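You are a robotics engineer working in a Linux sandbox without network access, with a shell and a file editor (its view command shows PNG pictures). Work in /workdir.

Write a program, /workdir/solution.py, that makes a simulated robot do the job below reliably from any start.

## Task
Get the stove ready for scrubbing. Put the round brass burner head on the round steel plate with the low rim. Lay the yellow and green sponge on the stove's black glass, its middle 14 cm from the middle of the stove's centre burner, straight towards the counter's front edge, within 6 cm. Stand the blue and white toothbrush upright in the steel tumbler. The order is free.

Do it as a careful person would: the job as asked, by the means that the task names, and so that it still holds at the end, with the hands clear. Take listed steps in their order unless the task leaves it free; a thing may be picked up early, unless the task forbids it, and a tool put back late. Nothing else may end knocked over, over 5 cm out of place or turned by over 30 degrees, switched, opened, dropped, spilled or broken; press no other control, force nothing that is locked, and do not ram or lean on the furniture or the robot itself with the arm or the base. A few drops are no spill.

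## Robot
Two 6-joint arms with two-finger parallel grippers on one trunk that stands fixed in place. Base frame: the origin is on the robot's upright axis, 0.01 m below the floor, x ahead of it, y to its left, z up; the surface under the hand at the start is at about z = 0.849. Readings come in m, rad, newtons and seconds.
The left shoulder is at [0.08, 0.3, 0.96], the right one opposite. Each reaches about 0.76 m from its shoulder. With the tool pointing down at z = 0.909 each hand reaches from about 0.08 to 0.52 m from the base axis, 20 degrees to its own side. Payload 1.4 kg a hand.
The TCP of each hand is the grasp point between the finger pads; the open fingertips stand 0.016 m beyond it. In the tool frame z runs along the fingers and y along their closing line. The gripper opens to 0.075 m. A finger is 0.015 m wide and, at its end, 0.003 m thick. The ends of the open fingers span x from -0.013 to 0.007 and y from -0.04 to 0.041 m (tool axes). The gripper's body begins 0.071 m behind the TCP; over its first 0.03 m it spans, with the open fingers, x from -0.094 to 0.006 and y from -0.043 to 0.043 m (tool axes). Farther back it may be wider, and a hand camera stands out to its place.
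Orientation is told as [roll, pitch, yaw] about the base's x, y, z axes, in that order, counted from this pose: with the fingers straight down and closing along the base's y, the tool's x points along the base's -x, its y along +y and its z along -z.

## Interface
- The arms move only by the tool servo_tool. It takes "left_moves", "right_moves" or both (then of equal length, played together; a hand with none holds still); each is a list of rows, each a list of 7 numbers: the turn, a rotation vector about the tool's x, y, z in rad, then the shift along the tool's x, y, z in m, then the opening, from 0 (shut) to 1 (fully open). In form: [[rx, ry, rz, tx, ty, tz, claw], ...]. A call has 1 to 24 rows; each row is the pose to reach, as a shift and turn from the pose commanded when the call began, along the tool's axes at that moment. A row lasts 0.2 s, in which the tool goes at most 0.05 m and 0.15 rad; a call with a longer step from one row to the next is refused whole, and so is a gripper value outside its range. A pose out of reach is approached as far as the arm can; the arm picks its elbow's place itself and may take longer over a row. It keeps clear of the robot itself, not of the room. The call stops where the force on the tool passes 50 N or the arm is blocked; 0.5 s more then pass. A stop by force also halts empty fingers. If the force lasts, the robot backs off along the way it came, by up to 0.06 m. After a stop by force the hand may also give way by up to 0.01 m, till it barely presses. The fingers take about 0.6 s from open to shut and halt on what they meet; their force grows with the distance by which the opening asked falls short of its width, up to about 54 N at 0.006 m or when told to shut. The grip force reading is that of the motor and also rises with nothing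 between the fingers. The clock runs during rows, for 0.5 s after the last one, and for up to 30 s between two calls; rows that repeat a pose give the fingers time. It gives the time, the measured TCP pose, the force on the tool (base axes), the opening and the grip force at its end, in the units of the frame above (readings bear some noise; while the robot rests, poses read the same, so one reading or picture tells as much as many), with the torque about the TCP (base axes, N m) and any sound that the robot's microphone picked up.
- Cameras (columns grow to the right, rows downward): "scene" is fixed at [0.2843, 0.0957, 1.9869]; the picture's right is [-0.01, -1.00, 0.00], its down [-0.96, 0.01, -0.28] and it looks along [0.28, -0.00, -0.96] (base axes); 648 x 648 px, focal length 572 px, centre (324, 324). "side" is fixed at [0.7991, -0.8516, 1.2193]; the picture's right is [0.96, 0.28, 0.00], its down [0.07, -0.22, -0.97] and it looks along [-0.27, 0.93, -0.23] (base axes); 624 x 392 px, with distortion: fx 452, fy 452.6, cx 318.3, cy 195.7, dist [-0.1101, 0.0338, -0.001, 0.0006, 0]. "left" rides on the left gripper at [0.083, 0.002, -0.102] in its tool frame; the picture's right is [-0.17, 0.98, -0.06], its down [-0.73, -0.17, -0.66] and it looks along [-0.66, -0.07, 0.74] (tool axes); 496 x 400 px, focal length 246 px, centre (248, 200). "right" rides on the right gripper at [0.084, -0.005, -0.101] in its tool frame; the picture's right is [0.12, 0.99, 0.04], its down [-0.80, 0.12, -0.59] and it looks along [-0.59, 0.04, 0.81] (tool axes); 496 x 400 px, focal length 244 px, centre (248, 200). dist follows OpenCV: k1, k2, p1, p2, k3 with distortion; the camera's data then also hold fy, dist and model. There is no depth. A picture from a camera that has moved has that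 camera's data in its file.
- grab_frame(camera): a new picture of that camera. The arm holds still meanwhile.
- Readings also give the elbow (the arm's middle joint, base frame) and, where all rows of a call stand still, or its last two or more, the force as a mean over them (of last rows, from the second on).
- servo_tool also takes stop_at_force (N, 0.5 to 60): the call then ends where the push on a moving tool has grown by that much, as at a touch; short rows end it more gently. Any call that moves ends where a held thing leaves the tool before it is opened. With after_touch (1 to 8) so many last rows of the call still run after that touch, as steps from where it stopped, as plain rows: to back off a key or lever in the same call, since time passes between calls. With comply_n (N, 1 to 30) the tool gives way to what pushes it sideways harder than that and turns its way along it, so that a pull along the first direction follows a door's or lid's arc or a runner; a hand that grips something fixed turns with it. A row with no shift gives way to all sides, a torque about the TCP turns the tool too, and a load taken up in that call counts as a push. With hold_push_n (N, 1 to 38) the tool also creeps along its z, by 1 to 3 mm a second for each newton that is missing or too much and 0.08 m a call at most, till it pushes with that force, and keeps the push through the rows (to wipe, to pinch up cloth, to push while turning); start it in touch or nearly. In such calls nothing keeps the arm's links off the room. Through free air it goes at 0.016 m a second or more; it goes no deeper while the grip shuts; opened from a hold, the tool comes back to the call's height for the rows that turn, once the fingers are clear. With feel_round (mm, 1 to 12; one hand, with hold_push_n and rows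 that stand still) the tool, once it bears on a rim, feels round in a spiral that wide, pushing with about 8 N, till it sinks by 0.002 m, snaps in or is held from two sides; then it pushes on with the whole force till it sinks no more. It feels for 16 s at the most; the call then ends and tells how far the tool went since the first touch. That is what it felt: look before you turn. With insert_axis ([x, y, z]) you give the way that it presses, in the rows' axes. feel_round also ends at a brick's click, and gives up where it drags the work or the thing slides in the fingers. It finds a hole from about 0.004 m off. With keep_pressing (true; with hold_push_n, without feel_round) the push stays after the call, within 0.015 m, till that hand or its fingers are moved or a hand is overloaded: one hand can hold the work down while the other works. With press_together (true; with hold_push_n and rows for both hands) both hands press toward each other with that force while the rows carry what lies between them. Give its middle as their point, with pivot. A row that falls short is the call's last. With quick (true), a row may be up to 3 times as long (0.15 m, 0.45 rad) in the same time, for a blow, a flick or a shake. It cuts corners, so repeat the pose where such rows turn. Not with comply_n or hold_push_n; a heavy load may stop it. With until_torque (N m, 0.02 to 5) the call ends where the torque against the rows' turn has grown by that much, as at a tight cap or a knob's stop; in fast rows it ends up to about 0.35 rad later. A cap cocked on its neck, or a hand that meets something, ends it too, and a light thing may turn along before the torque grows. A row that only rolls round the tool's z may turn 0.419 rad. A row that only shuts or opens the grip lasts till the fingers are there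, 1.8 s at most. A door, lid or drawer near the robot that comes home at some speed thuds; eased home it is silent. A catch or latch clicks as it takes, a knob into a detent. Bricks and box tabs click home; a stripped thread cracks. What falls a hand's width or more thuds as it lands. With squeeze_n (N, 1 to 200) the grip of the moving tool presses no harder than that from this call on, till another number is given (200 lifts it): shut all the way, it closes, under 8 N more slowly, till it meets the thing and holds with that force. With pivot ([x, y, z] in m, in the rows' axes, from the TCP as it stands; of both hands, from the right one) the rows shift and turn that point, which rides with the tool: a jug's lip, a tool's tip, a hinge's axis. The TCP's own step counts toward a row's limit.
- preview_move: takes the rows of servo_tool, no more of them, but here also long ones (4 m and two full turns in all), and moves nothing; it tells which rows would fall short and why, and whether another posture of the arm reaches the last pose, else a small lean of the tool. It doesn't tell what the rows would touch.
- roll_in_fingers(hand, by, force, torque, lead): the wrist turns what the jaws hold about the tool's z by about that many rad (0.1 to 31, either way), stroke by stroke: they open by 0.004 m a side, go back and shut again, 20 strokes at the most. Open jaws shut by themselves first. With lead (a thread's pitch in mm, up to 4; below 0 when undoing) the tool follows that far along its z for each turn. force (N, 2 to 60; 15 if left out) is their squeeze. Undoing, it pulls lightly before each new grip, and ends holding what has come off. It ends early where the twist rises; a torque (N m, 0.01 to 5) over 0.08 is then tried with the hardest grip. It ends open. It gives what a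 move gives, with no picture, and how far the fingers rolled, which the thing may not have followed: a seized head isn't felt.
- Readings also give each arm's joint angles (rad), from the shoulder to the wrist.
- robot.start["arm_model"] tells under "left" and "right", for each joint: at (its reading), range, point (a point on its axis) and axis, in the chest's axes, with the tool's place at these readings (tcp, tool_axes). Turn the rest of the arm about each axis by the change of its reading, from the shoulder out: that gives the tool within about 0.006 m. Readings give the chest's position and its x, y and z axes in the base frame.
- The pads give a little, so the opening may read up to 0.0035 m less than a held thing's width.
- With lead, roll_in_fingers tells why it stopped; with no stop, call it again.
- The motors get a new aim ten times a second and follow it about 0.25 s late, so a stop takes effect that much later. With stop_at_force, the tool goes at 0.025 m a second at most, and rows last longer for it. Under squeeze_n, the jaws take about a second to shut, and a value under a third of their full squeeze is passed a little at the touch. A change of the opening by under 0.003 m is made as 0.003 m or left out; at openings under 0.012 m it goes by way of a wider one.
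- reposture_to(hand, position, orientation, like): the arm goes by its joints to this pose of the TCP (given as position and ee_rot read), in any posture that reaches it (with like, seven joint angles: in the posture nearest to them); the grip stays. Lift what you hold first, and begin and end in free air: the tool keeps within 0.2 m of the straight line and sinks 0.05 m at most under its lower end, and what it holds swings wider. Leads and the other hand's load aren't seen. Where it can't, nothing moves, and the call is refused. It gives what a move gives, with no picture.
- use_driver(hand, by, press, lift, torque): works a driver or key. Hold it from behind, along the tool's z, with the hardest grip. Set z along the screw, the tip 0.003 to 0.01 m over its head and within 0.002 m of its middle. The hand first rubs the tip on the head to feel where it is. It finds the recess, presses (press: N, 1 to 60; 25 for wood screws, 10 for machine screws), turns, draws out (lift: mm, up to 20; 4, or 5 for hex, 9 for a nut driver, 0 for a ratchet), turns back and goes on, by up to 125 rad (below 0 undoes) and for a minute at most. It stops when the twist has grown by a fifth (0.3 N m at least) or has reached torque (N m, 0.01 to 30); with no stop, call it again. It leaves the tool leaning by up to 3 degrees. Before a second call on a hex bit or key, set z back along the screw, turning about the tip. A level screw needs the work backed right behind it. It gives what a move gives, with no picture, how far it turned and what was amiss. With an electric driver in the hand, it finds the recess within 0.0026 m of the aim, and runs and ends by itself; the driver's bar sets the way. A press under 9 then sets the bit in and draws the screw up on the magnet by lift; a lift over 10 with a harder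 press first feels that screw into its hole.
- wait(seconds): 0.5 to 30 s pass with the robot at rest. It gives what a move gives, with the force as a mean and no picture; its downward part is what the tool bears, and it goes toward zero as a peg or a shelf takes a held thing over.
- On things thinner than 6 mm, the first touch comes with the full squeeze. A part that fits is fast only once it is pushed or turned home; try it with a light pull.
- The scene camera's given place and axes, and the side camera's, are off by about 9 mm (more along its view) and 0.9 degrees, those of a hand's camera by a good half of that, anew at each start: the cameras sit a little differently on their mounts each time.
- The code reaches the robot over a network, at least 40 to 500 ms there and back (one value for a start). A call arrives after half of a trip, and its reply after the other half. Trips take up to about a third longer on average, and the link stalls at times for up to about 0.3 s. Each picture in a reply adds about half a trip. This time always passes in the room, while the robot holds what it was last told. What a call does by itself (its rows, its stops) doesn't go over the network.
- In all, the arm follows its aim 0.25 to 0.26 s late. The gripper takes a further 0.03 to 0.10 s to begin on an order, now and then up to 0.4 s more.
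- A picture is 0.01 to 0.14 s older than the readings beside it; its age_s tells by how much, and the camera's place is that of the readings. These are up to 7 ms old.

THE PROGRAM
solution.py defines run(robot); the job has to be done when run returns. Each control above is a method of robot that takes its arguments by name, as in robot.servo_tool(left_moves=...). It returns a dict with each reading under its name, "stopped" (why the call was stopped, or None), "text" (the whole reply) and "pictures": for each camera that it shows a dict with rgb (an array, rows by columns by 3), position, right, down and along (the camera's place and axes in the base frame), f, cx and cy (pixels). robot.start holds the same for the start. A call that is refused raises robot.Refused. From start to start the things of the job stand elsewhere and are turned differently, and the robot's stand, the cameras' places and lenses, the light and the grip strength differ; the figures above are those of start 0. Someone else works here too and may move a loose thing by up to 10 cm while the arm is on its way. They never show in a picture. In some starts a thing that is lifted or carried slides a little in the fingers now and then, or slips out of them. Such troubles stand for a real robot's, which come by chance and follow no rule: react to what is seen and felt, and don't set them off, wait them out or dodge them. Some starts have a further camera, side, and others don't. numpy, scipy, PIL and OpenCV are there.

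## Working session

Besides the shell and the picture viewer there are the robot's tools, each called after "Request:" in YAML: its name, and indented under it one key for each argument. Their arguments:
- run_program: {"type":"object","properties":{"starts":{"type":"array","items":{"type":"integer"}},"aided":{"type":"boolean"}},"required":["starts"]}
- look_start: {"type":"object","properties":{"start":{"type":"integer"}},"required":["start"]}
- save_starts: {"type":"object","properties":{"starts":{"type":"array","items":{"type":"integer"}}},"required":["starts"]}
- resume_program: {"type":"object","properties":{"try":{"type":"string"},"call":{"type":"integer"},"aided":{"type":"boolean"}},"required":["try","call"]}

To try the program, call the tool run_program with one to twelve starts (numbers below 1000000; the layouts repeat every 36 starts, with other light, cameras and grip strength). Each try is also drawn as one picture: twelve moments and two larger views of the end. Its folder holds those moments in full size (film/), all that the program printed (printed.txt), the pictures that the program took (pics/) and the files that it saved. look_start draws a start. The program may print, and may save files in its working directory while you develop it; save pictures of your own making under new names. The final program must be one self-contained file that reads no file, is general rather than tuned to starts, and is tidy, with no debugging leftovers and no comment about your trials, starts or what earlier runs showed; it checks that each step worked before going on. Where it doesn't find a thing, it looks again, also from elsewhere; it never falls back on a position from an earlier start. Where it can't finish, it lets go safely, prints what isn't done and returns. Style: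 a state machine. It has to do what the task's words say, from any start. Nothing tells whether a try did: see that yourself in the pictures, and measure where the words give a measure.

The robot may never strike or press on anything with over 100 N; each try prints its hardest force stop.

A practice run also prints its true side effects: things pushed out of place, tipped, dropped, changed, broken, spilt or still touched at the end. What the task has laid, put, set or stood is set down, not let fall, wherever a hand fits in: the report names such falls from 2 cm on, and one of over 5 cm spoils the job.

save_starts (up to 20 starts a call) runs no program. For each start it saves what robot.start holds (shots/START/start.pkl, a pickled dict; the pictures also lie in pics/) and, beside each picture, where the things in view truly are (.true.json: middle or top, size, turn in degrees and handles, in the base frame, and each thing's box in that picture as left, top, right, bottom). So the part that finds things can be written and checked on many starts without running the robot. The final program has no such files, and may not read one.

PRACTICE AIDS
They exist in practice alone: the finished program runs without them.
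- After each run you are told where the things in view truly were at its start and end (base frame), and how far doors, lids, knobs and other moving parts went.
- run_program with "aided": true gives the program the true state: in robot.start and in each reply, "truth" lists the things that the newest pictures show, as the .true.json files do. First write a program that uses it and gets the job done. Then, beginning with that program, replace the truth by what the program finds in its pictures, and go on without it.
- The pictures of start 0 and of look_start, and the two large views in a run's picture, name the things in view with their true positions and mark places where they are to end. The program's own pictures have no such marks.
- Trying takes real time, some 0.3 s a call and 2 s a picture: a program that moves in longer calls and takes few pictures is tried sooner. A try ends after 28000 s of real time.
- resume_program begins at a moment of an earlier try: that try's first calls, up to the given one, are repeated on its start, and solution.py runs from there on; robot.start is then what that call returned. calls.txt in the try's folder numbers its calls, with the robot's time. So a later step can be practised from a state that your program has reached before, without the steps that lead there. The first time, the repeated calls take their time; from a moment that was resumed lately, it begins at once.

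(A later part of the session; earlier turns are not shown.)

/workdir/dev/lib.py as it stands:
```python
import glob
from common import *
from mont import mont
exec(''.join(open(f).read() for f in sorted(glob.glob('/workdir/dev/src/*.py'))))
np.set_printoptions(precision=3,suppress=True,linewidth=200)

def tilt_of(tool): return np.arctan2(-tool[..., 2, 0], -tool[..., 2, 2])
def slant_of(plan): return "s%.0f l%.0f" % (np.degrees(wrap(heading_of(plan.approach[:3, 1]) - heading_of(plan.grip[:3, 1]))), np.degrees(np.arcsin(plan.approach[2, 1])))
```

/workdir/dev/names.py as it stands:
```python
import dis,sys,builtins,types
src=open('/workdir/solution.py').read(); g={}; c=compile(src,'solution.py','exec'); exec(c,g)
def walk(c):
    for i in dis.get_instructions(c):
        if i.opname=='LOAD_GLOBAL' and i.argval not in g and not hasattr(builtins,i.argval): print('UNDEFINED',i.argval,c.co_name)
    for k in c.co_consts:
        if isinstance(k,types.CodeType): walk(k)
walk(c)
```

```bash
cd /workdir/dev; cat src/50_kitchen.py
```

```text
# The kitchen, and planning in it

class Kitchen:
    """What is known of the room: the counter's height and edge, the stove, the vessels and the things."""

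    def __init__(self, arms):
        self.arms = arms
        self.counter = COUNTER_HEIGHT
        self.stove = self.edge = None
        self.plate = Vessel(self, radius=0.125, rim=0.026, floor=0.003, least_score=0.45)
        self.tumbler = Vessel(self, radius=0.037, rim=0.092, floor=0.004, least_score=0.6)
        self.vessels = self.plate, self.tumbler
        self.head, self.sponge, self.brush = self.things = BurnerHead(self), Sponge(self), Toothbrush(self)

    def from_stove(self, points):
        return box_distance(local(self.stove, points)[..., :2], [STOVE_FRONT, -STOVE_SIDE], [STOVE_BACK, STOVE_SIDE])

    def on_stove(self, points):
        return self.from_stove(points) < 0

    def beside_stove(self, points):
        inward, sideways, _ = np.moveaxis(local(self.edge, points), -1, 0)
        return (inward > -0.01) & (inward < 0.55) & (np.abs(sideways) < 0.9) & ~self.on_stove(points)

    def bare(self, points, margin=0.03):
        """Where there is only the counter's stone, with this much room round it."""
        bare = (local(self.edge, points)[..., 0] > margin) & (self.from_stove(points) > margin + 0.04)
        for vessel in self.vessels:
            bare &= np.logical_not(vessel.holds(points, -margin))
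        return bare

    def resting(self, pose):
        """The pose let down or raised on to the surface at its place."""
        place = origin(pose)
        floor = self.counter + GLASS * self.on_stove(place) + self.plate.floor * self.plate.holds(place)
        return shift(UP * (floor - place[2])) @ pose

    def sponge_goal(self):
        return origin(self.stove) - self.edge[:3, 0] * SPONGE_DISTANCE + UP * GLASS

    def distances(self, points, without):
        """From each point to the surfaces that things lie on, and to everything else but one thing."""
        stove = local(self.stove, points)
        surfaces = np.minimum(box_distance(local(self.edge, points), [-0.02, -3, -1], [3, 3, 0]),
                              box_distance(stove, [STOVE_FRONT, -STOVE_SIDE, -1], [STOVE_BACK, STOVE_SIDE, GLASS]))
        others = [box_distance(stove, [KNOB_FRONT, -0.09, 0.036], [0, 0.09, 0.083]),
                  box_distance(stove, [-0.05, -STOVE_SIDE, -1], [1, STOVE_SIDE, GLASS + 0.045]),
                  box_distance(points, [-0.08, -0.39, 0], [0.18, 0.39, 0.895]),
                  post_distance(points, np.array([-0.05, 0, 0]), 0.04, 3)]
        others += [post_distance(stove, np.array([-BURNER_SETBACK, side * BURNER_SPAN / 2, 0]), 0.045, GLASS + 0.02) for side in (-1, 1)]
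        plate, tumbler = self.vessels
        if plate.place is not None:
            surfaces = np.minimum(surfaces, post_distance(points, plate.place, plate.radius, plate.floor))
            over_rim = np.maximum(points[..., 2] - self.counter - plate.rim, 0)
            others.append(np.hypot(apart(points, plate.place) - plate.radius, over_rim) - 0.003)
        if tumbler.place is not None:
            others.append(post_distance(points, tumbler.place, tumbler.radius + 0.002, tumbler.rim))
            if self.brush.pose is None and without is not self.brush:
                others.append(post_distance(points, tumbler.place, 0.075, BRUSH_LENGTH))
        for thing in self.things:
            if thing is not without and thing.pose is not None:
                middles, radii = thing.balls[:, :3], thing.balls[:, 3:]
                others.append(box_distance(local(thing.pose, points), (middles - radii).min(0), (middles + radii).max(0)))
        return surfaces, np.min(others, 0)

    def clearance(self, arm, postures, opening, thing=None, grip=None, touching=False):
        """The least room round the arm in each posture.

        The thing doesn't count as an obstacle; with a grip it rides in the hand. Touching fingers may be on a surface.
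        """
        middles, radii = arm.balls(postures, opening)
        shoulder, elbow, _, _, tool = arm.kinematics.chain(postures)
        hand = len(radii) - 5
        own = np.minimum(rod_distance(middles, shoulder, elbow), post_distance(middles, arm.kinematics.base, 0.01, 0.0)) - 0.045
        room = (own - radii)[..., :hand].min(-1)
        if grip is not None:
            middles = np.concatenate([middles, carry(tool @ inverse(grip), thing.balls[:, :3])], -2)
            radii = np.concatenate([radii, thing.balls[:, 3]])
        surfaces, others = self.distances(middles, thing)
        surfaces[..., :2 * len(arm.FINGER)] += 0.03 * touching
        other = next(each for each in self.arms if each is not arm)
        *joints, _, other_tool = other.kinematics.chain(other.posture)
        joints += [origin(other_tool), origin(other_tool @ other.mount)]
        for a, b, radius in zip(joints, joints[1:], (0.05, 0.06, 0.1, 0.03)):
            others = np.minimum(others, rod_distance(middles, a, b) - radius)
        return np.minimum(room, (np.minimum(surfaces, others) - radii).min(-1))

    def strain(self, arm, poses, opening, thing=None, touching=False, wanted=0.025):
        """For each pose of the tool: 0 if easy, more near a joint's limit or an obstacle, infinite if impossible."""
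        postures = arm.kinematics.posture(poses)
        margin = np.minimum(postures - arm.offsets - Kinematics.LOW - [0, 0, 0.25, 0, 0, 0], Kinematics.HIGH - postures + arm.offsets)
        possible = (margin.min(-1) > 0.06) & (postures[..., 2] > Kinematics.CRANK + 0.2)
        strain = np.full(possible.shape, np.inf)
        chosen = postures[possible]
        if len(chosen):
            room = np.concatenate([self.clearance(arm, part, opening, thing, None, touching) for part in np.array_split(chosen, len(chosen) // 2000 + 1)])
            tight = np.where(room > wanted - 0.022, 4 * (np.maximum(wanted - room, 0) / 0.022) ** 2, np.inf)
            strain[possible] = tight + ((np.maximum(0.25 - margin[possible], 0) / 0.2) ** 2).sum(-1)
        return strain

    def visit_strain(self, arm, thing, poses, rise):
        """The strain of coming down on each of the poses from this far above it."""
        strain = self.strain(arm, poses, thing.claw, thing, True)
        possible = np.isfinite(strain)
        strain[possible] += 0.5 * self.strain(arm, shift(UP * rise) @ poses[possible], thing.claw, thing, True)
        return strain

    def best_target(self, arm, thing, grip):
        """(cost, pose of the tool) for setting the thing down in its place."""
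        poses, costs = thing.targets(arm, grip)
        costs = costs + self.visit_strain(arm, thing, poses, thing.lift)
        return costs.min(), poses[costs.argmin()]

    def stopovers(self, thing):
        """Poses on the free counter, before the stove or near the thing, in which it could be laid to be taken anew."""
        here = local(self.edge, origin(thing.pose))[1]
        along = np.arange(min(here - 0.02, -STOVE_SIDE), max(here + 0.02, STOVE_SIDE), 0.04)
        inward, sideways, heading = grid([0.08, 0.12, 0.16, 0.2], along, np.arange(12) * np.pi / 6)
        poses = self.edge @ standing(np.c_[inward, sideways, 0 * inward], heading)
        points = carry(poses, thing.balls[:, :3])
        return poses[self.bare(points, 0.04).all(-1) & (self.distances(points, thing)[1].min(-1) > 0.04)]

    def pick_costs(self, arm, thing, approaches, grips):
        """The strain of each approach, counting the room that the thing needs to turn square to the fingers."""
        poses = thing.facing(arm) @ approaches
        room = self.distances(carry(poses @ inverse(grips)[:, None], thing.balls[:, :3]), thing)[1] - thing.balls[:, 3]
        lost = min(0.02, room[0, 0].min()) - room.min(-1)
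        return self.visit_strain(arm, thing, poses, thing.rise) + (np.maximum(lost, 0) / 0.008) ** 2

    def plan(self, thing, favoured):
        """The cheapest way to bring the thing to its place, or first to a stopover; None if there is none."""
        (holds, hold_costs), (slants, slant_costs) = thing.holds(), thing.slants()
        grips, approaches = thing.grip(*holds), thing.grip(*(each[:, None] for each in holds), *slants)
        picks, best_approaches, finals, plans = {}, {}, {}, []
        for arm in self.arms:
            costs = self.pick_costs(arm, thing, approaches, grips) + slant_costs
            picks[arm], best_approaches[arm] = hold_costs + costs.min(1), approaches[np.arange(len(grips)), costs.argmin(1)]
            finals[arm] = np.array([self.best_target(arm, thing, grip)[0] if thing.relayable or pick < picks[arm].min() + 2 else np.inf
                                    for grip, pick in zip(grips, picks[arm])])
            hold = np.argmin(picks[arm] + finals[arm])
            plans.append(Plan(picks[arm][hold] + finals[arm][hold], arm, best_approaches[arm][hold], grips[hold], None))
        least = min((final + hold_costs).min() for final in finals.values())
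        stopovers = self.stopovers(thing) if thing.relayable and min(plan.cost for plan in plans) > least + STOPOVER_COST else []
        if len(stopovers):
            def visits(arm, costs):
                strain, useful = np.full((len(stopovers), len(grips)), np.inf), costs < costs.min() + 3
                strain[:, useful] = self.visit_strain(arm, thing, stopovers[:, None] @ grips[useful], thing.rise)
                return strain + costs

            onward = np.min([visits(arm, hold_costs + finals[arm]).min(1) for arm in self.arms], 0)
            onward += STOPOVER_COST + 3 * apart(origin(stopovers), origin(thing.pose))
            for arm in self.arms:
                costs = visits(arm, picks[arm]) + onward[:, None]
                stop, hold = np.unravel_index(costs.argmin(), costs.shape)
                plans.append(Plan(costs.min(), arm, best_approaches[arm][hold], grips[hold], stopovers[stop] @ grips[hold]))
        best = min(plans, key=lambda plan: plan.cost - 0.5 * (plan.arm is favoured))
        return best if np.isfinite(best.cost) else None

    def viewpoint(self, arm, point, tool, opening, distance=0.19):
        """A pose, turned much like this one of the tool, whose camera has the point in the clear before the fingers."""
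        heading = arm.heading_to(point)
        swing, lean, nearer = grid([0.0, -0.4, 0.4], np.arange(-0.45, 1.0, 0.15), [0.0, 0.02, -0.03, -0.07, -0.12])
        turned = turn(2, heading + swing) @ turn(1, -lean) @ turn(2, -heading) @ shift(-origin(tool)) @ tool
        poses = shift(point) @ turned @ shift(-origin(arm.mount) - np.outer(distance - nearer, [-0.35, 0.0, 0.94]))
        costs = 0.5 * self.strain(arm, poses, opening, wanted=0.04) + 3 * np.abs(swing) + 2 * np.abs(lean) + 12 * np.abs(nearer)
        if np.isinf(costs.min()):
            raise Setback(f"the {arm.hand} hand can't get a view")
        return poses[costs.argmin()]

    def path(self, arm, goal, thing=None, grip=None):
        """Postures that lead to this pose with room to spare; a carried thing stays low over the counter."""
        ends = [arm.posture, arm.kinematics.posture(goal)]
        at_ends = self.clearance(arm, np.array(ends), arm.opening, thing, grip)

        def judge(starts, stops):
            postures = np.linspace(starts, stops, 25, axis=1)
            room = self.clearance(arm, postures, arm.opening, thing, grip)
            places = origin(arm.kinematics.pose(postures))
            length = np.linalg.norm(np.diff(places, axis=1), axis=-1).sum(1) + 0.08 * np.abs(stops - starts).max(1)
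            risk = 20 * (np.maximum(0.04 - room, 0) / 0.04) ** 2
            if grip is not None:
                risk += 60 * np.maximum(0.07 - local(self.edge, places)[..., 0], 0)
            possible = room.min(1) > min(0.012, at_ends.min() - 0.002)
            return np.where(possible, 0.02 + length * (1 + risk.mean(1)), np.inf), room.min(1), risk.mean(1)

        _, room, risk = judge(ends[0][None], ends[1][None])
        if room[0] > min(0.035, at_ends.min() - 0.001) and (risk[0] < 0.3 or np.abs(ends[0] - ends[1]).max() < 0.3):
            return ends[1:]
        nodes = list(ends)
        for share in (0.0, 0.35, 0.65, 1.0):
            posture = ends[0] + (ends[1] - ends[0]) * share
            pose = arm.kinematics.pose(posture)
            for out, up in ((0, 0.04), (0, 0.09), (0, 0.16), (0, 0.24), (-0.06, 0.02), (-0.12, 0.06), (0.07, 0.05)):
                leaned = turn(2, posture[0]) @ turn(1, -np.arange(0, 0.9, 0.1)) @ turn(2, -posture[0]) @ shift(-origin(pose)) @ pose
                poses = shift(origin(pose) + level(posture[0]) * out + UP * up) @ leaned
                possible = np.isfinite(self.strain(arm, poses, arm.opening, thing))
                nodes += list(arm.kinematics.posture(poses[possible][:1]))
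        nodes, pairs = np.array(nodes), np.triu_indices(len(nodes), 1)
        graph = np.zeros((len(nodes), len(nodes)))
        graph[pairs] = judge(nodes[pairs[0]], nodes[pairs[1]])[0]
        costs, following = dijkstra(graph, directed=False, indices=1, return_predecessors=True)
        if np.isinf(costs[0]):
            raise Setback(f"the {arm.hand} arm has no clear way")
        route = [following[0]]
        while route[-1] != 1:
            route.append(following[route[-1]])
        return list(nodes[route])


Plan = namedtuple("Plan", "cost arm approach grip stopover")
STOPOVER_COST = 3.0
```

```bash
cd /workdir/dev; cat src/60_job.py; cat debug.py; cat build.sh
```

```text
# The job

class Job:
    """The state machine. Each state is a method that returns the next state; a Setback leads to recover."""

    TRIES, SETBACKS, STEPS = 12, 8, 400

    def __init__(self, robot):
        self.robot = robot
        self.arms = [Arm(robot, "left"), Arm(robot, "right")]
        self.kitchen = Kitchen(self.arms)
        self.thing = self.plan = self.arm = self.grip = self.taken_at = self.target = None
        self.tries, self.setbacks, self.given_up = Counter(), Counter(), set()

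    def run(self):
        state = self.raise_hands
        for _ in range(self.STEPS):
            try:
                state = state()
            except (Setback, self.robot.Refused) as setback:
                print("Setback:", setback)
                self.setbacks[self.thing] += 1
                state = self.recover if self.setbacks[self.thing] < self.SETBACKS + 4 else None
            if state is None:
                break
        self.let_go()
        self.report()

    # States

    def raise_hands(self):
        """Both hands go straight up, leaning no more than the wrists need."""
        for arm in self.arms:
            heading, start, waypoints = arm.posture[0], arm.pose, []
            leaned = turn(2, heading) @ turn(1, -np.arange(0, 1.3, 0.02)) @ turn(2, -heading) @ shift(-origin(start)) @ start
            for height in np.linspace(start[2, 3], max(start[2, 3], COUNTER_HEIGHT + 0.22), 7)[1:]:
                postures = arm.kinematics.posture(shift([*origin(start)[:2], height]) @ leaned)
                waypoints.append(postures[np.argmax((postures[:, 3] < 1.45) & (postures[:, 2] > 0.6))])
            arm.follow(waypoints)
            arm.command_known = False
            arm.restate_command()
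        return self.map_room

    def map_room(self):
        for swing in (0.0, 0.0, 0.6, 1.2):
            if swing:
                for arm in self.arms:
                    arm.follow([arm.kinematics.posture(self.rest_pose(arm, swing))])
            if self.find_fixtures(self.scene()):
                return self.survey
        print("The stove or the counter's edge is not to be seen.")
        return None

    def survey(self):
        """With the arms out of the way, finds everything anew from above."""
        for arm in self.arms:
            self.park(arm)
        picture = self.scene()
        for each in (*self.kitchen.vessels, *self.kitchen.things):
            each.find(picture)
        return self.decide

    def decide(self):
        for self.thing in self.kitchen.things:
            if self.tries[self.thing] >= self.TRIES or self.setbacks[self.thing] >= self.SETBACKS:
                self.given_up.add(self.thing)
            if self.thing not in self.given_up and not self.thing.done():
                return self.search if self.missing() else self.choose
        return None

    def search(self):
        """Looks again for what is missing: from above, then by hand where it was last and along the counter."""
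        kitchen, thing = self.kitchen, self.thing
        self.find_missing(self.scene())
        spots = carry(kitchen.edge, np.array([[x, y, 0.0] for y in np.arange(-0.8, 0.5, 0.16) for x in (0.12, 0.32)]))
        views = [(arm, spot) for arm in self.arms for spot in spots if apart(spot, arm.kinematics.base) < 0.7]
        if thing.last_place is not None:
            views.insert(0, (self.nearest_arm(thing.last_place), thing.last_place))
        for arm, spot in views:
            if not self.missing():
                return self.decide
            self.take_arm(arm)
            pose = kitchen.viewpoint(arm, origin(kitchen.resting(shift(spot))), pointing(arm.heading_to(spot), 0.1), 0.3)
            if pose is not None:
                self.go(arm, pose)
                self.find_missing(arm.look())
        if self.missing():
            print(f"The {thing.name} or its place is not to be found.")
            self.given_up.add(thing)
        return self.decide

    def choose(self):
        """Plans with which arm and grip the thing is taken, and whether it needs a stopover."""
        self.tries[self.thing] += 1
        self.thing.last_place = origin(self.thing.pose)
        self.plan = self.kitchen.plan(self.thing, self.arm)
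        arm = self.plan.arm if self.plan else self.nearest_arm(origin(self.thing.pose))
        if arm is not self.arm:
            self.take_arm(arm)
            return self.survey
        if self.plan is None:
            raise Setback(f"no grip brings the {self.thing.name} to its place")
        return self.approach

    def approach(self):
        """Takes a close look; if things aren't where they were thought to be, the plan is made again."""
        arm, thing = self.arm, self.thing
        believed = thing.facing(arm)
        arm.set_claw(FULL_OPENING)
        self.sight_tumbler()
        middle = carry(thing.pose, thing.model).mean(0)
        for tool, distance in ((believed @ self.plan.approach, 0.19), (pointing(arm.heading_to(middle), 0.1), 0.26)):
            if thing.aim(self.view(middle, tool, distance)):
                change = inverse(believed) @ thing.facing(arm)
                changed = np.linalg.norm(origin(change)) > 0.014 or np.linalg.norm(rotation_of(change)) > 0.12
                return self.choose if self.vessels_moved() or changed else self.align
        raise Setback(f"the {thing.name} is not where it was seen")

    def align(self):
        """Hovers over the thing until the picture shows it squarely under the fingers."""
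        arm, thing = self.arm, self.thing
        arm.set_claw(thing.claw)
        self.go(arm, self.hover(), thing)
        for _ in range(6):
            believed = self.hover()
            arm.settle(believed, thing.across)
            if not thing.aim(arm.look()):
                raise Setback(f"the {thing.name} is gone from under the hand")
            if np.linalg.norm(origin(believed) - origin(self.hover())) > 0.018:
                return self.choose
            miss = inverse(arm.pose) @ self.hover()
            if abs(miss[1, 3]) < 1.5 * thing.across and np.linalg.norm(origin(miss)) < 0.007 and np.linalg.norm(rotation_of(miss)) < 0.06:
                return self.grasp
        raise Setback(f"the hand doesn't come to rest over the {thing.name}")

    def grasp(self):
        arm, thing = self.arm, self.thing
        wanted = thing.facing(arm) @ self.plan.approach
        if arm.touch_down(wanted, 0.009, -0.002 if thing.tips_above else 0.012, 0.008) > 0.009:
            raise Setback(f"the fingers don't get down beside the {thing.name}")
        self.taken_at = arm.pose
        arm.set_claw(0.0, thing.squeeze, rows=3)
        if not thing.widths[0] < arm.opening < thing.widths[1]:
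            arm.set_claw(thing.claw)
            raise Setback(f"the fingers missed the {thing.name}")
        off = inverse(wanted) @ shift(UP * (wanted[2, 3] - arm.pose[2, 3])) @ arm.pose
        self.grip = self.plan.grip @ motion(rotation_of(off) * [0, 1, 0], origin(off) * [1, 0, 1])
        arm.load = thing.weight
        self.rise(arm, thing.rise, 0.3)
        self.check_hold()
        return self.transport

    def transport(self):
        """Carries the thing over its place, and on if that has been moved meanwhile."""
        arm, thing = self.arm, self.thing
        if self.plan.stopover is None:
            self.sight_tumbler()
        self.go(arm, self.over_target(), thing)
        if self.check_hold() or self.vessels_moved():
            self.tries[thing] += 1
            if self.tries[thing] > self.TRIES + 2:
                raise Setback(f"the {thing.name} doesn't come to rest over its place")
            return self.transport
        return self.set_down

    def set_down(self):
        arm, thing = self.arm, self.thing
        inserting = thing is self.kitchen.brush and self.plan.stopover is None
        arm.settle(self.over_target(), 0.003)
        if arm.touch_down(self.target, 0.016, 0.016) > 0.03:
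            raise Setback(f"the {thing.name} meets something on its way down")
        if inserting and thing.handle_shows(arm.look(), arm.pose @ inverse(self.grip)):
            self.rise(arm, thing.lift, 0.5)
            raise Setback("the toothbrush has gone down beside the tumbler")
        thing.pose, thing.last_place = None, origin(arm.pose @ inverse(self.grip))
        self.grip, arm.load = None, 0.0
        arm.set_claw(thing.claw, rows=3)
        if inserting:
            self.back_away(arm)
        else:
            self.rise(arm, thing.rise + 0.015, 0.4)
        return self.survey

    def recover(self):
        """Gets the hand into free air. A thing that it still holds goes on to its place, or at last back."""
        if self.kitchen.stove is None:
            return self.raise_hands
        arm = self.arm
        if self.grip is not None:
            arm.play([arm.command] * 6)
            if arm.opening < self.thing.widths[0]:
                self.thing.last_place = origin(arm.pose)
                self.grip, arm.load = None, 0.0
        if arm is not None:
            self.rise(arm, 0.04, 0.5)
        for each in self.arms:
            each.restate_command()
        if self.grip is None:
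            return self.survey
        self.vessels_moved()
        self.kitchen.tumbler.sighted = False
        if self.setbacks[self.thing] % 3 == 0 or self.setbacks[self.thing] >= self.SETBACKS:
            self.plan = self.plan._replace(stopover=self.taken_at)
        return self.transport

    def let_go(self):
        """Sets down what is still held, right where it is, and takes the hands away."""
        try:
            if self.grip is not None:
                self.arm.touch_down(self.arm.pose, 0.0, self.arm.pose[2, 3] - self.kitchen.counter)
                self.grip, self.arm.load = None, 0.0
                self.arm.set_claw(self.thing.claw, rows=3)
                self.rise(self.arm, 0.05, 0.4)
            for arm in self.arms if self.kitchen.stove is not None else []:
                self.park(arm)
        except (Setback, self.robot.Refused) as setback:
            print("The hands are not clear:", setback)

    def report(self):
        for thing in self.kitchen.things:
            print(f"The {thing.name} is {'' if thing.done() else 'NOT '}{thing.place}.")

    # Seeing

    def scene(self):
        shot = self.robot.grab_frame(camera="scene")["pictures"]["scene"]
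        picture = Picture(shot, camera_pose(shot) @ (self.arm or self.arms[0]).scene_fix)
        for arm in self.arms:
            arm.hide_in(picture)
        return picture

    def find_fixtures(self, picture):
        stove = find_stove(picture, self.kitchen.counter)
        edge = None if stove is None else find_counter_edge(picture, stove)
        if edge is not None:
            self.kitchen.stove, self.kitchen.edge = stove, edge
        return edge is not None

    def missing(self):
        thing = self.thing
        return [thing.vessel] * (thing.vessel is not None and thing.vessel.place is None) + [thing] * (not thing.seen())

    def find_missing(self, picture):
        for each in self.missing():
            each.find(picture)

    def vessels_moved(self):
        picture = self.scene()
        return any([vessel.follow(picture) for vessel in self.kitchen.vessels])

    def view(self, point, tool, distance):
        pose = self.kitchen.viewpoint(self.arm, point, tool, distance)
        if pose is None:
            raise Setback(f"the {self.arm.hand} hand can't get a view")
        self.go(self.arm, pose)
        return self.arm.look()

    def sight_tumbler(self):
        tumbler = self.kitchen.tumbler
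        if self.thing.vessel is not tumbler or tumbler.sighted:
            return
        for swing, distance in ((0.0, 0.22), (0.5, 0.27)):
            tool = pointing(self.arm.heading_to(tumbler.place) + swing, 0.2)
            if tumbler.sight(self.view(tumbler.place + UP * tumbler.rim, tool, distance)):
                return
        raise Setback("the tumbler is not where it was seen")

    def check_hold(self):
        """Makes sure that the thing is still held; tells whether it has shifted in the fingers."""
        if self.arm.opening < self.thing.widths[0]:
            raise Setback(f"the {self.thing.name} slipped out")
        self.thing.held_grip(self.arm.look(), self.arm.pose, self.grip)
        return False

    def take_arm(self, arm):
        """From here on this arm works, and places count as it reads them."""
        if arm is self.arm:
            return
        for each in self.arms:
            self.park(each)
        before, self.arm = self.arm, arm
        scene = self.scene()
        if not arm.calibrated:
            try:
                self.calibrate(arm, scene)
            except Setback:
                self.arm = before
                raise
        self.kitchen.counter = arm.counter
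        self.find_fixtures(scene)

    def calibrate(self, arm, scene):
        """Finds the arm's joint offsets, its camera's mount and the counter's height, and ties the scene picture in."""
        kitchen, kinematics = self.kitchen, arm.kinematics
        arm.set_claw(FULL_OPENING)
        inward = heading_of(kitchen.edge[:3, 0])
        for swing, tilt in ((0.0, 1.0), (0.3, 0.9), (-0.3, 1.1)):
            self.go(arm, shift(kinematics.base + level(inward + swing) * 0.4 + UP * 0.16) @ pointing(inward + swing, tilt))
            picture = arm.look()
            tips = find_fingertips(picture, picture.project(FINGERTIPS, arm.mount))
            if tips is not None:
                break
        pictures, readings = [], []
        for pose in self.calibration_poses(arm):
            self.go(arm, pose)
            pictures.append(arm.look())
            readings.append(arm.reading)
        matches = speckle_matches(pictures, kitchen.counter, kitchen.bare)
        if tips is None or len(matches) < 5:
            raise Setback(f"the {arm.hand} camera shows too little to be calibrated")
        readings = np.array(readings)

        def misfits(p):
            tools, mount = kinematics.pose(readings + p[:6]), arm.told_mount @ motion(p[6:9], p[9:12])
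            cameras = tools @ mount
            rows = [(picture.project(picture.on_plane(a, COUNTER_HEIGHT + p[12], cameras[i]), cameras[j]) - b) / 4 for i, j, a, b in matches]
            rows.append((picture.project(FINGERTIPS, mount) - tips) / 0.5)
            rows.append((origin(tools) - origin(kinematics.pose(readings))).mean(0) / 0.003)
            return np.concatenate([row.ravel() for row in rows])

        fit = robust_fit(misfits, [0.03] * 6 + [0.007] * 3 + [0.004] * 3 + [0.02])
        arm.offsets, arm.mount, arm.calibrated = fit[:6], arm.told_mount @ motion(fit[6:9], fit[9:12]), True
        arm.counter = COUNTER_HEIGHT + fit[12]
        for picture, reading in zip(pictures, readings):
            picture.pose = kinematics.pose(reading + arm.offsets) @ arm.mount
        ties = speckle_ties(scene, pictures, arm.counter, kitchen.bare)
        if ties:
            points, pixels = map(np.array, zip(*ties))
            fit = robust_fit(lambda p: (scene.project(points, scene.pose @ motion(p[:3], p[3:])) - pixels).ravel() / 4, [0.012] * 3 + [0.008, 0.008, 0.015])
            arm.scene_fix = motion(fit[:3], fit[3:])
            scene.pose = scene.pose @ arm.scene_fix

    def calibration_poses(self, arm):
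        """Shifted, rolled and tilted views of the widest bare part of the counter in easy reach."""
        kitchen, best = self.kitchen, (-np.inf, [])
        out, side, up, swing, tilt = np.array([[0.05, 0.0, 0.19, 0.0, 0.5], [0.0, 0.05, 0.16, 0.0, 0.2], [0.0, 0.02, 0.14, -0.7, 0.1], [0.0, 0.0, 0.11, 0.0, 0.05],
                                               [0.0, -0.02, 0.14, 0.7, 0.1], [0.0, -0.05, 0.16, 0.0, 0.2], [-0.04, 0.0, 0.17, 0.0, 0.15]]).T
        for reach, heading in itertools.product((0.34, 0.38, 0.42, 0.45), heading_of(kitchen.edge[:3, 0]) + np.arange(-0.9, 1.0, 0.15)):
            spot = standing([*(arm.kinematics.base + level(heading) * reach)[:2], kitchen.counter], heading)
            poses = spot @ shift(np.c_[out, side, up]) @ pointing(swing, tilt)
            poses = poses[np.isfinite(kitchen.strain(arm, poses, FULL_OPENING, wanted=0.06))]
            seen = carry(spot, np.array([[x, y, 0.0] for x in np.linspace(-0.05, 0.15, 9) for y in np.linspace(-0.15, 0.15, 9)]))
            score = kitchen.bare(seen).mean() + 0.15 * len(poses) - 0.3 * apart(origin(spot), origin(kitchen.stove))
            best = max(best, (score, poses), key=lambda each: each[0])
        return best[1]

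    # Moving

    def nearest_arm(self, point):
        return min(self.arms, key=lambda arm: apart(arm.kinematics.base, point) - 0.1 * (arm is self.arm))

    def go(self, arm, pose, thing=None):
        grip = self.grip if arm is self.arm else None
        arm.follow(self.kitchen.path(arm, pose, thing if grip is None else self.thing, grip), 1.0 if grip is None else 0.7)

    def slide(self, arm, way, pace):
        """Straight along the way, drawing back as far as the reach demands."""
        back = np.outer(np.arange(0, 0.08, 0.004), -level(arm.posture[0]))
        waypoints = []
        for share in (0.25, 0.5, 0.75, 1.0):
            postures = arm.kinematics.posture(shift(back + way * share) @ arm.pose)
            readings = postures - arm.offsets
            waypoints += list(postures[((readings > Kinematics.LOW + [0.03, 0.03, 0.25, 0.03, 0.03, 0.03]) & (readings < Kinematics.HIGH - 0.03)).all(1)][:1])
        if waypoints:
            arm.follow(waypoints, pace)

    def rise(self, arm, height, pace):
        self.slide(arm, UP * height, pace)

    def back_away(self, arm):
        self.slide(arm, -0.1 * arm.pose[:3, 2] + UP * 0.02, 0.5)

    def rest_pose(self, arm, swing):
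        heading = swing * np.sign(arm.kinematics.base[1])
        return shift(arm.kinematics.base + level(heading) * 0.27 + UP * 0.1) @ pointing(heading, 0.3)

    def park(self, arm):
        """Folds the arm and swings it to its own side until it is off the counter."""
        poses = [self.rest_pose(arm, swing) for swing in np.arange(-0.2, 1.5, 0.1)]
        pose = min(poses, key=lambda each: max(local(self.kitchen.edge, origin(each))[0], -0.18))
        if np.linalg.norm(origin(pose) - origin(arm.pose)) > 0.04:
            self.go(arm, pose)

    def hover(self):
        return shift(UP * self.thing.rise) @ self.thing.facing(self.arm) @ self.plan.approach

    def over_target(self):
        """Chooses the tool's pose for setting the thing down; returns the pose above it."""
        if self.plan.stopover is not None:
            self.target = self.plan.stopover
            return shift(UP * self.thing.rise) @ self.target
        cost, self.target = self.kitchen.best_target(self.arm, self.thing, self.grip)
        if np.isinf(cost):
            raise Setback(f"the place of the {self.thing.name} can't be reached with this grip")
        return shift(UP * self.thing.lift) @ self.target


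def run(robot):
    Job(robot).run()


# ---- development wrapper (not part of the final program) ----
import pickle, time, traceback
np.set_printoptions(precision=1, suppress=True, linewidth=220)
_T, _LOG, _S = {}, [], {"state": "", "n": 0, "t": 0}
_N = {"burner head": "small burner head", "sponge": "sponge", "toothbrush": "old toothbrush"}
_MID = {"burner head": 0.012, "sponge": 0.0165, "toothbrush": 0.0085}


def tilt_of(tool):
    return np.arctan2(-tool[..., 2, 0], -tool[..., 2, 2])


def slant_of(plan):
    return "skew %.0f lean %.0f" % (np.degrees(wrap(heading_of(plan.approach[:3, 1]) - heading_of(plan.grip[:3, 1]))), np.degrees(np.arcsin(plan.approach[2, 1])))


class _Robot:
    def __init__(self, robot):
        self._r, self.start, self.Refused = robot, robot.start, robot.Refused
        self._truth(robot.start)

    def _truth(self, r):
        t = r.get("truth") or []
        for x in (t if isinstance(t, list) else t["things"]):
            old = _T.get(x["name"])
            if old and x["name"] in ("steel plate", "steel tumbler", *_N.values()) and np.linalg.norm(np.subtract(old["centre"], x["centre"])) > 0.004 and _S["state"] not in ("grasp", "transport", "set_down"):
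                print("   ~moved", x["name"], old["centre"], x["centre"], "call", _S["n"])
            _T[x["name"]] = x

    def __getattr__(self, name):
        def call(**kw):
            r = getattr(self._r, name)(**kw)
            _S["n"] += 1; _S["t"] = r.get("t", _S["t"])
            self._truth(r)
            extra = [l for l in r["text"].split("\n") if l.split(":")[0] not in self.start and "allow a turn" not in l and l != "taken" and "mean force" not in l]
            if extra or r["stopped"]: print("   !call", _S["n"], name, r["stopped"], extra)
            if _S.get("trace") and name == "servo_tool":
                h = "left" if "left_moves" in kw else "right"
                _S["trace"].append("%.1f/%.0f" % (r[h + "_position"][2] * 1000, r[h + "_contact_force"][2]))
            return r
        return call


def _wrap(cls, name, after=None, before=None):
    f = getattr(cls, name) if cls else globals()[name]
    def g(*a, **k):
        if before: before(*a, **k)
        r = f(*a, **k)
        if after:
            try: after(r, *a, **k)
            except Exception: traceback.print_exc()
        return r
    g.__name__ = name
    if cls: setattr(cls, name, g)
    else: globals()[name] = g


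def _err(thing, pose=None):
    pose = thing.pose if pose is None else pose
    if pose is None: return "None"
    p = origin(pose @ shift(UP * _MID[thing.name])); t = _T.get(_N[thing.name])
    if t is None: return "at %s h%.0f" % (p * 1000, np.degrees(heading_of(pose[:3, 0])))
    s = "err %s" % ((p - t["centre"]) * 1000)
    if thing.name == "toothbrush": s += " yaw %.0f" % np.degrees(wrap(heading_of(pose[:3, 0]) - np.radians(t["yaw"])))
    if t.get("tilt"): s += " tilt %s/%.0f" % (t["tilt"], np.degrees(np.arccos(np.clip(pose[2, 2], -1, 1))))
    return s


def _verr(p, n):
    return None if p is None else ((p - (_T[n]["centre"] if n in _T else 0))[:2] * 1000)


def _state(n):
    def before(job):
        _S["state"] = n; print("%s [call %d t %.0f cpu %.0f]" % (n.upper(), _S["n"], _S["t"], time.process_time()))
    return before


def _keep(p, cam, tool=None):
    job = _S["job"]
    _LOG.append(dict(n=_S["n"], state=_S["state"], cam=cam, pose=p.pose, tool=tool, thing=job.thing and job.thing.name, believed=job.thing and job.thing.pose, grip=job.grip,
                     hidden=np.packbits(p.hidden), truth=dict(_T), counter=job.kitchen.counter, tumbler=job.kitchen.tumbler.place, stove=job.kitchen.stove, edge=job.kitchen.edge, plate=job.kitchen.plate.place,
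                     png=cv2.imencode(".png", _S["shot"]["rgb"])[1], f=p.focal, c=p.centre + .5))


for _n in ("raise_hands", "map_room", "survey", "search", "choose", "approach", "align", "grasp", "transport", "set_down", "recover", "inspect", "let_go", "withdraw", "calibrate_arm"):
    if hasattr(Job, _n): _wrap(Job, _n, before=_state(_n))
_wrap(Picture, "__init__", before=lambda p, shot, pose: _S.update(shot=shot))
_wrap(Arm, "look", lambda p, a: _keep(p, a.hand, a.pose))
_wrap(Job, "scene", lambda p, j: _keep(p, "scene"))
_found = lambda r, j, *a, **k: print("   found plate", _verr(j.kitchen.plate.place, "steel plate"), "tumbler", _verr(j.kitchen.tumbler.place, "steel tumbler"), *["| %s %s" % (t.name[:6], "DONE " * bool(t.done()) + _err(t)) for t in j.kitchen.things])
_wrap(Job, "survey", _found); _wrap(Job, "find_missing", _found)
_wrap(None, "speckle_ties", lambda r, *a: _S.update(ties=len(r)))
_wrap(Vessel, "follow", lambda r, v, p: print("   follow %.3f" % v.radius, r, _S["discs"]))
_wrap(Vessel, "sight", lambda r, v, p: print("   sight", r, _verr(v.place, "steel tumbler"), _S["discs"]))
_wrap(Toothbrush, "handle_shows", lambda r, *a: print("   handle shows", r))
_wrap(Job, "take_arm", lambda r, j, a: print("   calib", a.hand, np.degrees(a.offsets), "mount", (origin(a.mount) - origin(a.told_mount)) * 1000, "counter %.4f" % j.kitchen.counter, _T.get("gas stove", {}).get("foot_top_z"), "ties", _S.get("ties"),
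      "stove", _verr(origin(j.kitchen.stove @ shift([-.034, 0, 0])), "gas stove"), "goal", j.kitchen.sponge_goal() * 1000, "edge %.1f" % np.degrees(heading_of(j.kitchen.edge[:3, 0]))))
_wrap(None, "speckle_matches", lambda r, p, *a: print("   matches", len(r), "of", len(p), "pictures"))
_wrap(None, "fit_outline", lambda r, *a, **k: _S.update(misfit=r[1], scale=np.nan if r[0] is None else np.linalg.norm(r[0][:3, 0])))
_wrap(Thing, "aim", lambda r, t, p: print("   aim", r, "misfit %.2f scale %.3f" % (_S["misfit"], _S["scale"]), _err(t)))
_wrap(Thing, "held_grip", lambda r, t, p, tool, grip: print("   held misfit %.2f scale %.3f open %.4f" % (_S["misfit"], _S["scale"], _S["job"].arm.opening), "seen", _err(t, tool @ inverse(r)), "| assumed", _err(t, tool @ inverse(grip)), "| swing %.0f" % np.degrees(rotation_of(inverse(r) @ grip)[1]), "slide", origin(inverse(r) @ grip) * 1000))
_wrap(Kitchen, "plan", lambda r, k, t, f: print("   plan", t.name, r and ("cost %.2f" % r.cost, r.arm.hand, "tilt %.0f" % np.degrees(tilt_of(r.grip)), "x %.3f" % r.grip[0, 3], "q", np.degrees(r.arm.kinematics.posture(t.facing(r.arm) @ r.approach)).round(), slant_of(r), "stop", None if r.stopover is None else origin(r.stopover) * 1000)))
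_wrap(Job, "over_target", lambda _, j: (r := j.target) is not None and _S["state"] == "transport" and print("   target", origin(r) * 1000, "tilt %.0f" % np.degrees(tilt_of(r)), "q", np.degrees(j.arm.kinematics.posture(r)).round(), "room %.3f" % j.kitchen.clearance(j.arm, j.arm.kinematics.posture(r), j.thing.claw, j.thing, None, True)))
_wrap(None, "bright_discs", lambda r, *a: _S.update(discs=["%.2f" % d[0] for d in r[:2]]))
_wrap(Arm, "settle", lambda r, a, pose, *x: print("   settle", _S["n"] - _S["n0"], "miss", origin(inverse(a.pose) @ pose) * 1000), lambda *a: _S.update(n0=_S["n"]))
_wrap(Arm, "touch_down", lambda r, a, pose, *x: (print("   touch %.1f" % (r * 1000), "miss", origin(inverse(a.pose) @ pose) * 1000, *_S["trace"]), _S.update(trace=None)), lambda *a: _S.update(trace=["z:"]))


_PLAYS = []
_wrap(Arm, "play", lambda r, a, c, **k: _PLAYS.append(dict(n=_S["n"], t=_S["t"], state=_S["state"], hand=a.hand, base=a.kinematics.base, offsets=a.offsets, rows=len(c), command=a.command, reading=a.reading, opening=a.opening,
      force=a.reply[a.hand + "_contact_force"], grip=a.reply[a.hand + "_grip_force"], held=_S["job"].grip is not None, thing=_S["job"].thing and _S["job"].thing.name, truth={n: _T.get(n) for n in (*_N.values(), "steel tumbler")})))


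def run(robot):
    job = _S["job"] = Job(_Robot(robot))
    try:
        job.run()
    except Exception:
        print(traceback.format_exc())
    k = job.kitchen
    if "gas stove" in _T and k.edge is not None:
        st = _T["gas stove"]; burner = np.array(st["centre"]) + level(np.radians(st["yaw"] + 90)) * .034; c = lambda n: np.array(_T[n]["centre"])
        print("RESULT head %.0f z%.0f t%s | sponge %.0f b%.0f z%.0f | brush %.0f z%.0f t%s tumbler t%s" % (1000 * apart(c("small burner head"), c("steel plate")), 1000 * (c("small burner head") - c("steel plate"))[2], _T["small burner head"].get("tilt"),
              1000 * apart(c("sponge"), burner - k.edge[:3, 0] * .14), 1000 * apart(c("sponge"), burner), 1000 * (c("sponge")[2] - st["foot_top_z"][0]), 1000 * apart(c("old toothbrush"), c("steel tumbler")), 1000 * (c("old toothbrush")[2] - st["foot_top_z"][0]), _T["old toothbrush"].get("tilt"), _T["steel tumbler"].get("tilt")))
    pickle.dump(_LOG, open("log.pkl", "wb"))
    pickle.dump(_PLAYS, open("plays.pkl", "wb"))
#!/bin/bash
cd /workdir/dev
cat src/*.py > ../solution.py
if [ "$1" = dev ]; then cat debug.py >> ../solution.py; cat >> ../solution.py <<'F'


_run = run
def run(robot):
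    import contextlib, io
    out = io.StringIO()
    try:
        with contextlib.redirect_stdout(out), contextlib.redirect_stderr(out): _run(robot)
    finally:
        open("trace.txt", "w").write(out.getvalue())
        print(*[l[:150] for l in out.getvalue().split("\n") if l.startswith(("Setback", "Traceback", "RESULT", "   ~moved")) or "NOT" in l][-6:], sep="\n")
F
fi
python3 names.py
```

```bash
cd /workdir/dev; cat pl.py ed.py; ls ../runs | tail -12; sed 's/  */ /g' ../runs/009_start1/trace.txt | grep -v follow | cut -c1-200 | head -40; python3 pl.py 009_start1 30-57
```

```text
from lib import *
import sys
def kin(base):
    k=Kinematics.__new__(Kinematics); k.base=base; return k
def plays(run): return pickle.load(open(f'/workdir/runs/{run}/plays.pkl','rb'))
if __name__=='__main__':
    np.set_printoptions(precision=1,suppress=True,linewidth=220,formatter={'float':lambda v:'%5.0f'%v})
    N={"burner head": "small burner head", "sponge": "sponge", "toothbrush": "old toothbrush"}
    prev=None
    for p in plays(sys.argv[1]):
        if any(int(a)<=p['n']<=int(b) for a,b in (r.split('-') for r in sys.argv[2:])):
            k=kin(p['base']); r,c=k.pose(p['reading']),k.pose(p['command']); t=p['truth'].get(N.get(p['thing']))
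            print(p['n'],p['state'][:3],'%2d'%p['rows'],'p',' '.join('%.1f'%v for v in origin(r)*1000),'t%.1f'%np.degrees(tilt_of(r)),'c-r',(origin(c)-origin(r))*1000,'lead',(p['command']-p['reading'])[1:4]*1000,'dq',(p['reading']-prev['reading'])[1:4]*1000,'F',np.array(p['force']),'o%.0f'%(p['opening']*1000),t and (np.array(t['centre'])*1000),t and t.get('tilt'))
        prev=p
def sub(path, old, new, count=1):
    s=open(path).read(); assert old in s, (path, old[:70]); open(path,'w').write(s.replace(old,new,count))
def between(path, a, b, new):
    s=open(path).read(); i=s.index(a); j=s.index(b,i+1) if b else len(s); open(path,'w').write(s[:i]+new+s[j:])
H,G,P,A,T,K,J=['/workdir/dev/src/'+n for n in '00_head.py 10_geometry.py 20_pictures.py 30_arm.py 40_things.py 50_kitchen.py 60_job.py'.split()]
D='/workdir/dev/debug.py'
005_start16
006_start0
007_start0
007_start3
007_start8
008_start1
008_start2
008_start4
008_start5
009_start1
009_start2
009_start4
RAISE_HANDS [call 0 t 0 cpu 0]
MAP_ROOM [call 4 t 6 cpu 0]
SURVEY [call 5 t 6 cpu 1]
 found plate [-5.6 -3.6] tumbler [-6.1 -3.8] | burner err [-6.1 -5.2 -9. ] | sponge err [-3.6 -2.3 -8.5] | toothb err [-8.1 -4.7 -8.5] yaw 1
CHOOSE [call 8 t 11 cpu 3]
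 plan burner head ('cost 2.80', 'left', 'tilt 72', 'x -0.004', 'q', array([-1., 61., 48., -1., -0., -0.]), 'skew 0 lean 0', 'stop', None)
 matches 21 of 7 pictures
 calib left [ 0.4 0.6 0.3 3.9 -0.9 -2.4] mount [-4.8 0.1 0.5] counter 0.8423 [0.849, 0.963] ties 33 stove [-28.8 5.7] goal [805.5 307. 942.3] edge 4.5
SURVEY [call 26 t 34 cpu 6]
 found plate [-20.3 2.9] tumbler [-18.2 6.5] | burner err [-21.9 1.3 -6.7] | sponge err [-19.4 2.8 -6.2] | toothb err [-21.4 4. -6.2] yaw 2
CHOOSE [call 28 t 38 cpu 8]
 plan burner head ('cost 2.49', 'left', 'tilt 66', 'x -0.004', 'q', array([-0., 59., 45., 10., -0., -0.]), 'skew 0 lean 0', 'stop', None)
APPROACH [call 28 t 38 cpu 9]
 aim True misfit 0.43 scale 0.999 err [-10.3 4.9 -8.3]
ALIGN [call 32 t 46 cpu 9]
 settle 0 miss [-1.3 -0.4 -0.2]
 aim True misfit 0.70 scale 1.001 err [2. 3.5 2.4]
 settle 10 miss [-29.9 0.4 -3.5]
 aim True misfit 0.77 scale 0.999 err [2.8 2.3 3.8]
 settle 10 miss [-30.5 1. -7.4]
 aim False misfit inf scale nan err [2.8 2.3 3.8]
Setback: the burner head is gone from under the hand
RECOVER [call 57 t 68 cpu 10]
SURVEY [call 58 t 70 cpu 10]
 found plate [-20.3 2.9] tumbler [-18.2 6.5] | burner err [-21.6 1.2 -6.7] | sponge err [-19.9 2.9 -6.2] | toothb err [-22. 3.6 -6.2] yaw 2
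CHOOSE [call 60 t 76 cpu 12]
 plan burner head ('cost 2.50', 'left', 'tilt 66', 'x -0.004', 'q', array([-0., 59., 45., 10., -0., -0.]), 'skew 0 lean 0', 'stop', None)
APPROACH [call 60 t 76 cpu 13]
 aim True misfit 0.37 scale 0.999 err [-9.9 4.7 -8. ]
ALIGN [call 64 t 84 cpu 13]
 settle 0 miss [-1.7 0.5 0. ]
 aim True misfit 0.60 scale 1.001 err [1.5 3.7 2.2]
 settle 10 miss [-28.8 0.1 -3.4]
 aim True misfit 0.80 scale 1.000 err [-0.2 2.5 1.6]
 settle 10 miss [-2.7 -0.8 3.1]
 aim True misfit 0.81 scale 1.000 err [2.4 2.3 2.9]
 settle 10 miss [-31.2 1. -8.4]
 aim False misfit inf scale nan err [2.4 2.3 2.9]
Setback: the burner head is gone from under the hand
RECOVER [call 100 t 114 cpu 14]
30 app 20 p 705.9 282.3 1011.2 t70.4 c-r [    5    -2     0] lead [   17   -21    -5] dq [  749  -287 -1310] F [   -8     1    -1] o75 [  786   294   961] 0
33 ali  1 p 705.9 282.2 1011.3 t70.4 c-r [    5    -1     0] lead [   17   -20    -5] dq [   -0    -0     0] F [   -7     1    -0] o75 [  786   294   961] 0
34 ali  8 p 780.4 293.2 1005.0 t70.7 c-r [    0     2    -7] lead [   41   -63    36] dq [  529  -946   411] F [   -5    -1     1] o75 [  786   294   961] 0
36 ali  1 p 785.4 290.4 996.3 t71.2 c-r [    0    -1    -2] lead [   17   -28    14] dq [   49   -55    -3] F [    3     0    -0] o75 [  786   294   961] 0
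37 ali  1 p 788.5 290.3 1009.0 t73.6 c-r [   -1     0    20] lead [   26  -108    50] dq [  -35    54   -61] F [    4    -0    -2] o75 [  786   294   961] 0
38 ali  1 p 786.3 292.6 1002.6 t72.3 c-r [   -1     1    -4] lead [   44   -88    60] dq [   -6    18    10] F [    2    -1     1] o75 [  786   294   961] 0
39 ali  1 p 784.0 290.1 988.7 t70.0 c-r [   -1     0   -11] lead [   -1    29    -9] dq [   60   -99    79] F [   -2     1     2] o75 [  786   294   961] 0
40 ali  1 p 784.7 293.6 999.4 t71.2 c-r [    2    -0     8] lead [   -8     4   -21] dq [  -12     0    -9] F [   -2    -1     1] o75 [  786   294   961] 0
41 ali  1 p 788.7 292.7 1000.1 t72.6 c-r [    0    -2    26] lead [  -21   -19    -7] dq [    9     0   -32] F [    1     0    -4] o75 [  786   294   961] 0
42 ali  1 p 786.0 292.6 1031.3 t75.0 c-r [    1    -2     5] lead [   14   -38    10] dq [  -49     9    -3] F [   -0     0    -3] o75 [  786   294   961] 0
43 ali  1 p 787.3 288.5 1044.5 t77.0 c-r [    1     2   -21] lead [   54   -60    43] dq [  -21    19   -33] F [    2    -0    -0] o75 [  786   294   961] 0
44 ali  1 p 785.6 290.7 1009.8 t73.1 c-r [    1     2    -0] lead [   92  -188    97] dq [  -22   127   -36] F [  -11    -1    -2] o75 [  786   294   961] 0
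45 ali  1 p 784.4 291.2 988.4 t70.7 c-r [   -1     2   -11] lead [   52   -85    62] dq [   18    15     8] F [   10    -0     1] o75 [  786   294   961] 0
47 ali  1 p 784.2 290.7 986.8 t70.5 c-r [   -3     2   -31] lead [   63   -59    62] dq [    3    -2     3] F [    2    -0     3] o75 [  786   294   961] 0
48 ali  1 p 786.1 288.6 986.5 t70.8 c-r [   -5     1   -32] lead [   45   -25    56] dq [   25   -45    14] F [   -9     0     1] o75 [  786   294   961] 0
49 ali  1 p 785.8 290.1 987.0 t70.5 c-r [   -4     2   -28] lead [   24    10    31] dq [   27   -61    39] F [   -3     1     2] o75 [  786   294   961] 0
50 ali  1 p 784.3 290.0 988.8 t70.6 c-r [   -2     2    -2] lead [   43   -97    75] dq [  -44    82   -39] F [   10     0     1] o75 [  786   294   961] 0
51 ali  1 p 783.9 290.8 987.0 t70.2 c-r [   -3     1   -23] lead [   50   -49    53] dq [   11   -21    17] F [   -9     0     2] o75 [  786   294   961] 0
52 ali  1 p 786.0 289.8 987.7 t70.9 c-r [   -5    -1   -26] lead [   61   -76    87] dq [    1     6   -20] F [    7     0     2] o75 [  786   294   961] 0
53 ali  1 p 788.0 288.4 986.4 t71.6 c-r [   -5     1   -31] lead [   76   -99   104] dq [   -6    29   -34] F [   -5     0     2] o75 [  786   294   961] 0
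54 ali  1 p 792.4 289.7 986.8 t72.9 c-r [   -7     2   -33] lead [   49   -45    89] dq [   21   -25   -19] F [    6    -0     3] o75 [  786   294   961] 0
55 ali  1 p 789.6 291.1 987.6 t72.3 c-r [   -1     1    -0] lead [   50  -111    75] dq [  -27    41    -5] F [   -4    -1     0] o75 [  786   294   961] 0
56 ali  1 p 788.9 289.1 987.8 t72.0 c-r [   -2     0   -24] lead [   51   -51    51] dq [    7   -19    19] F [    4    -0     2] o75 [  786   294   961] 0
```

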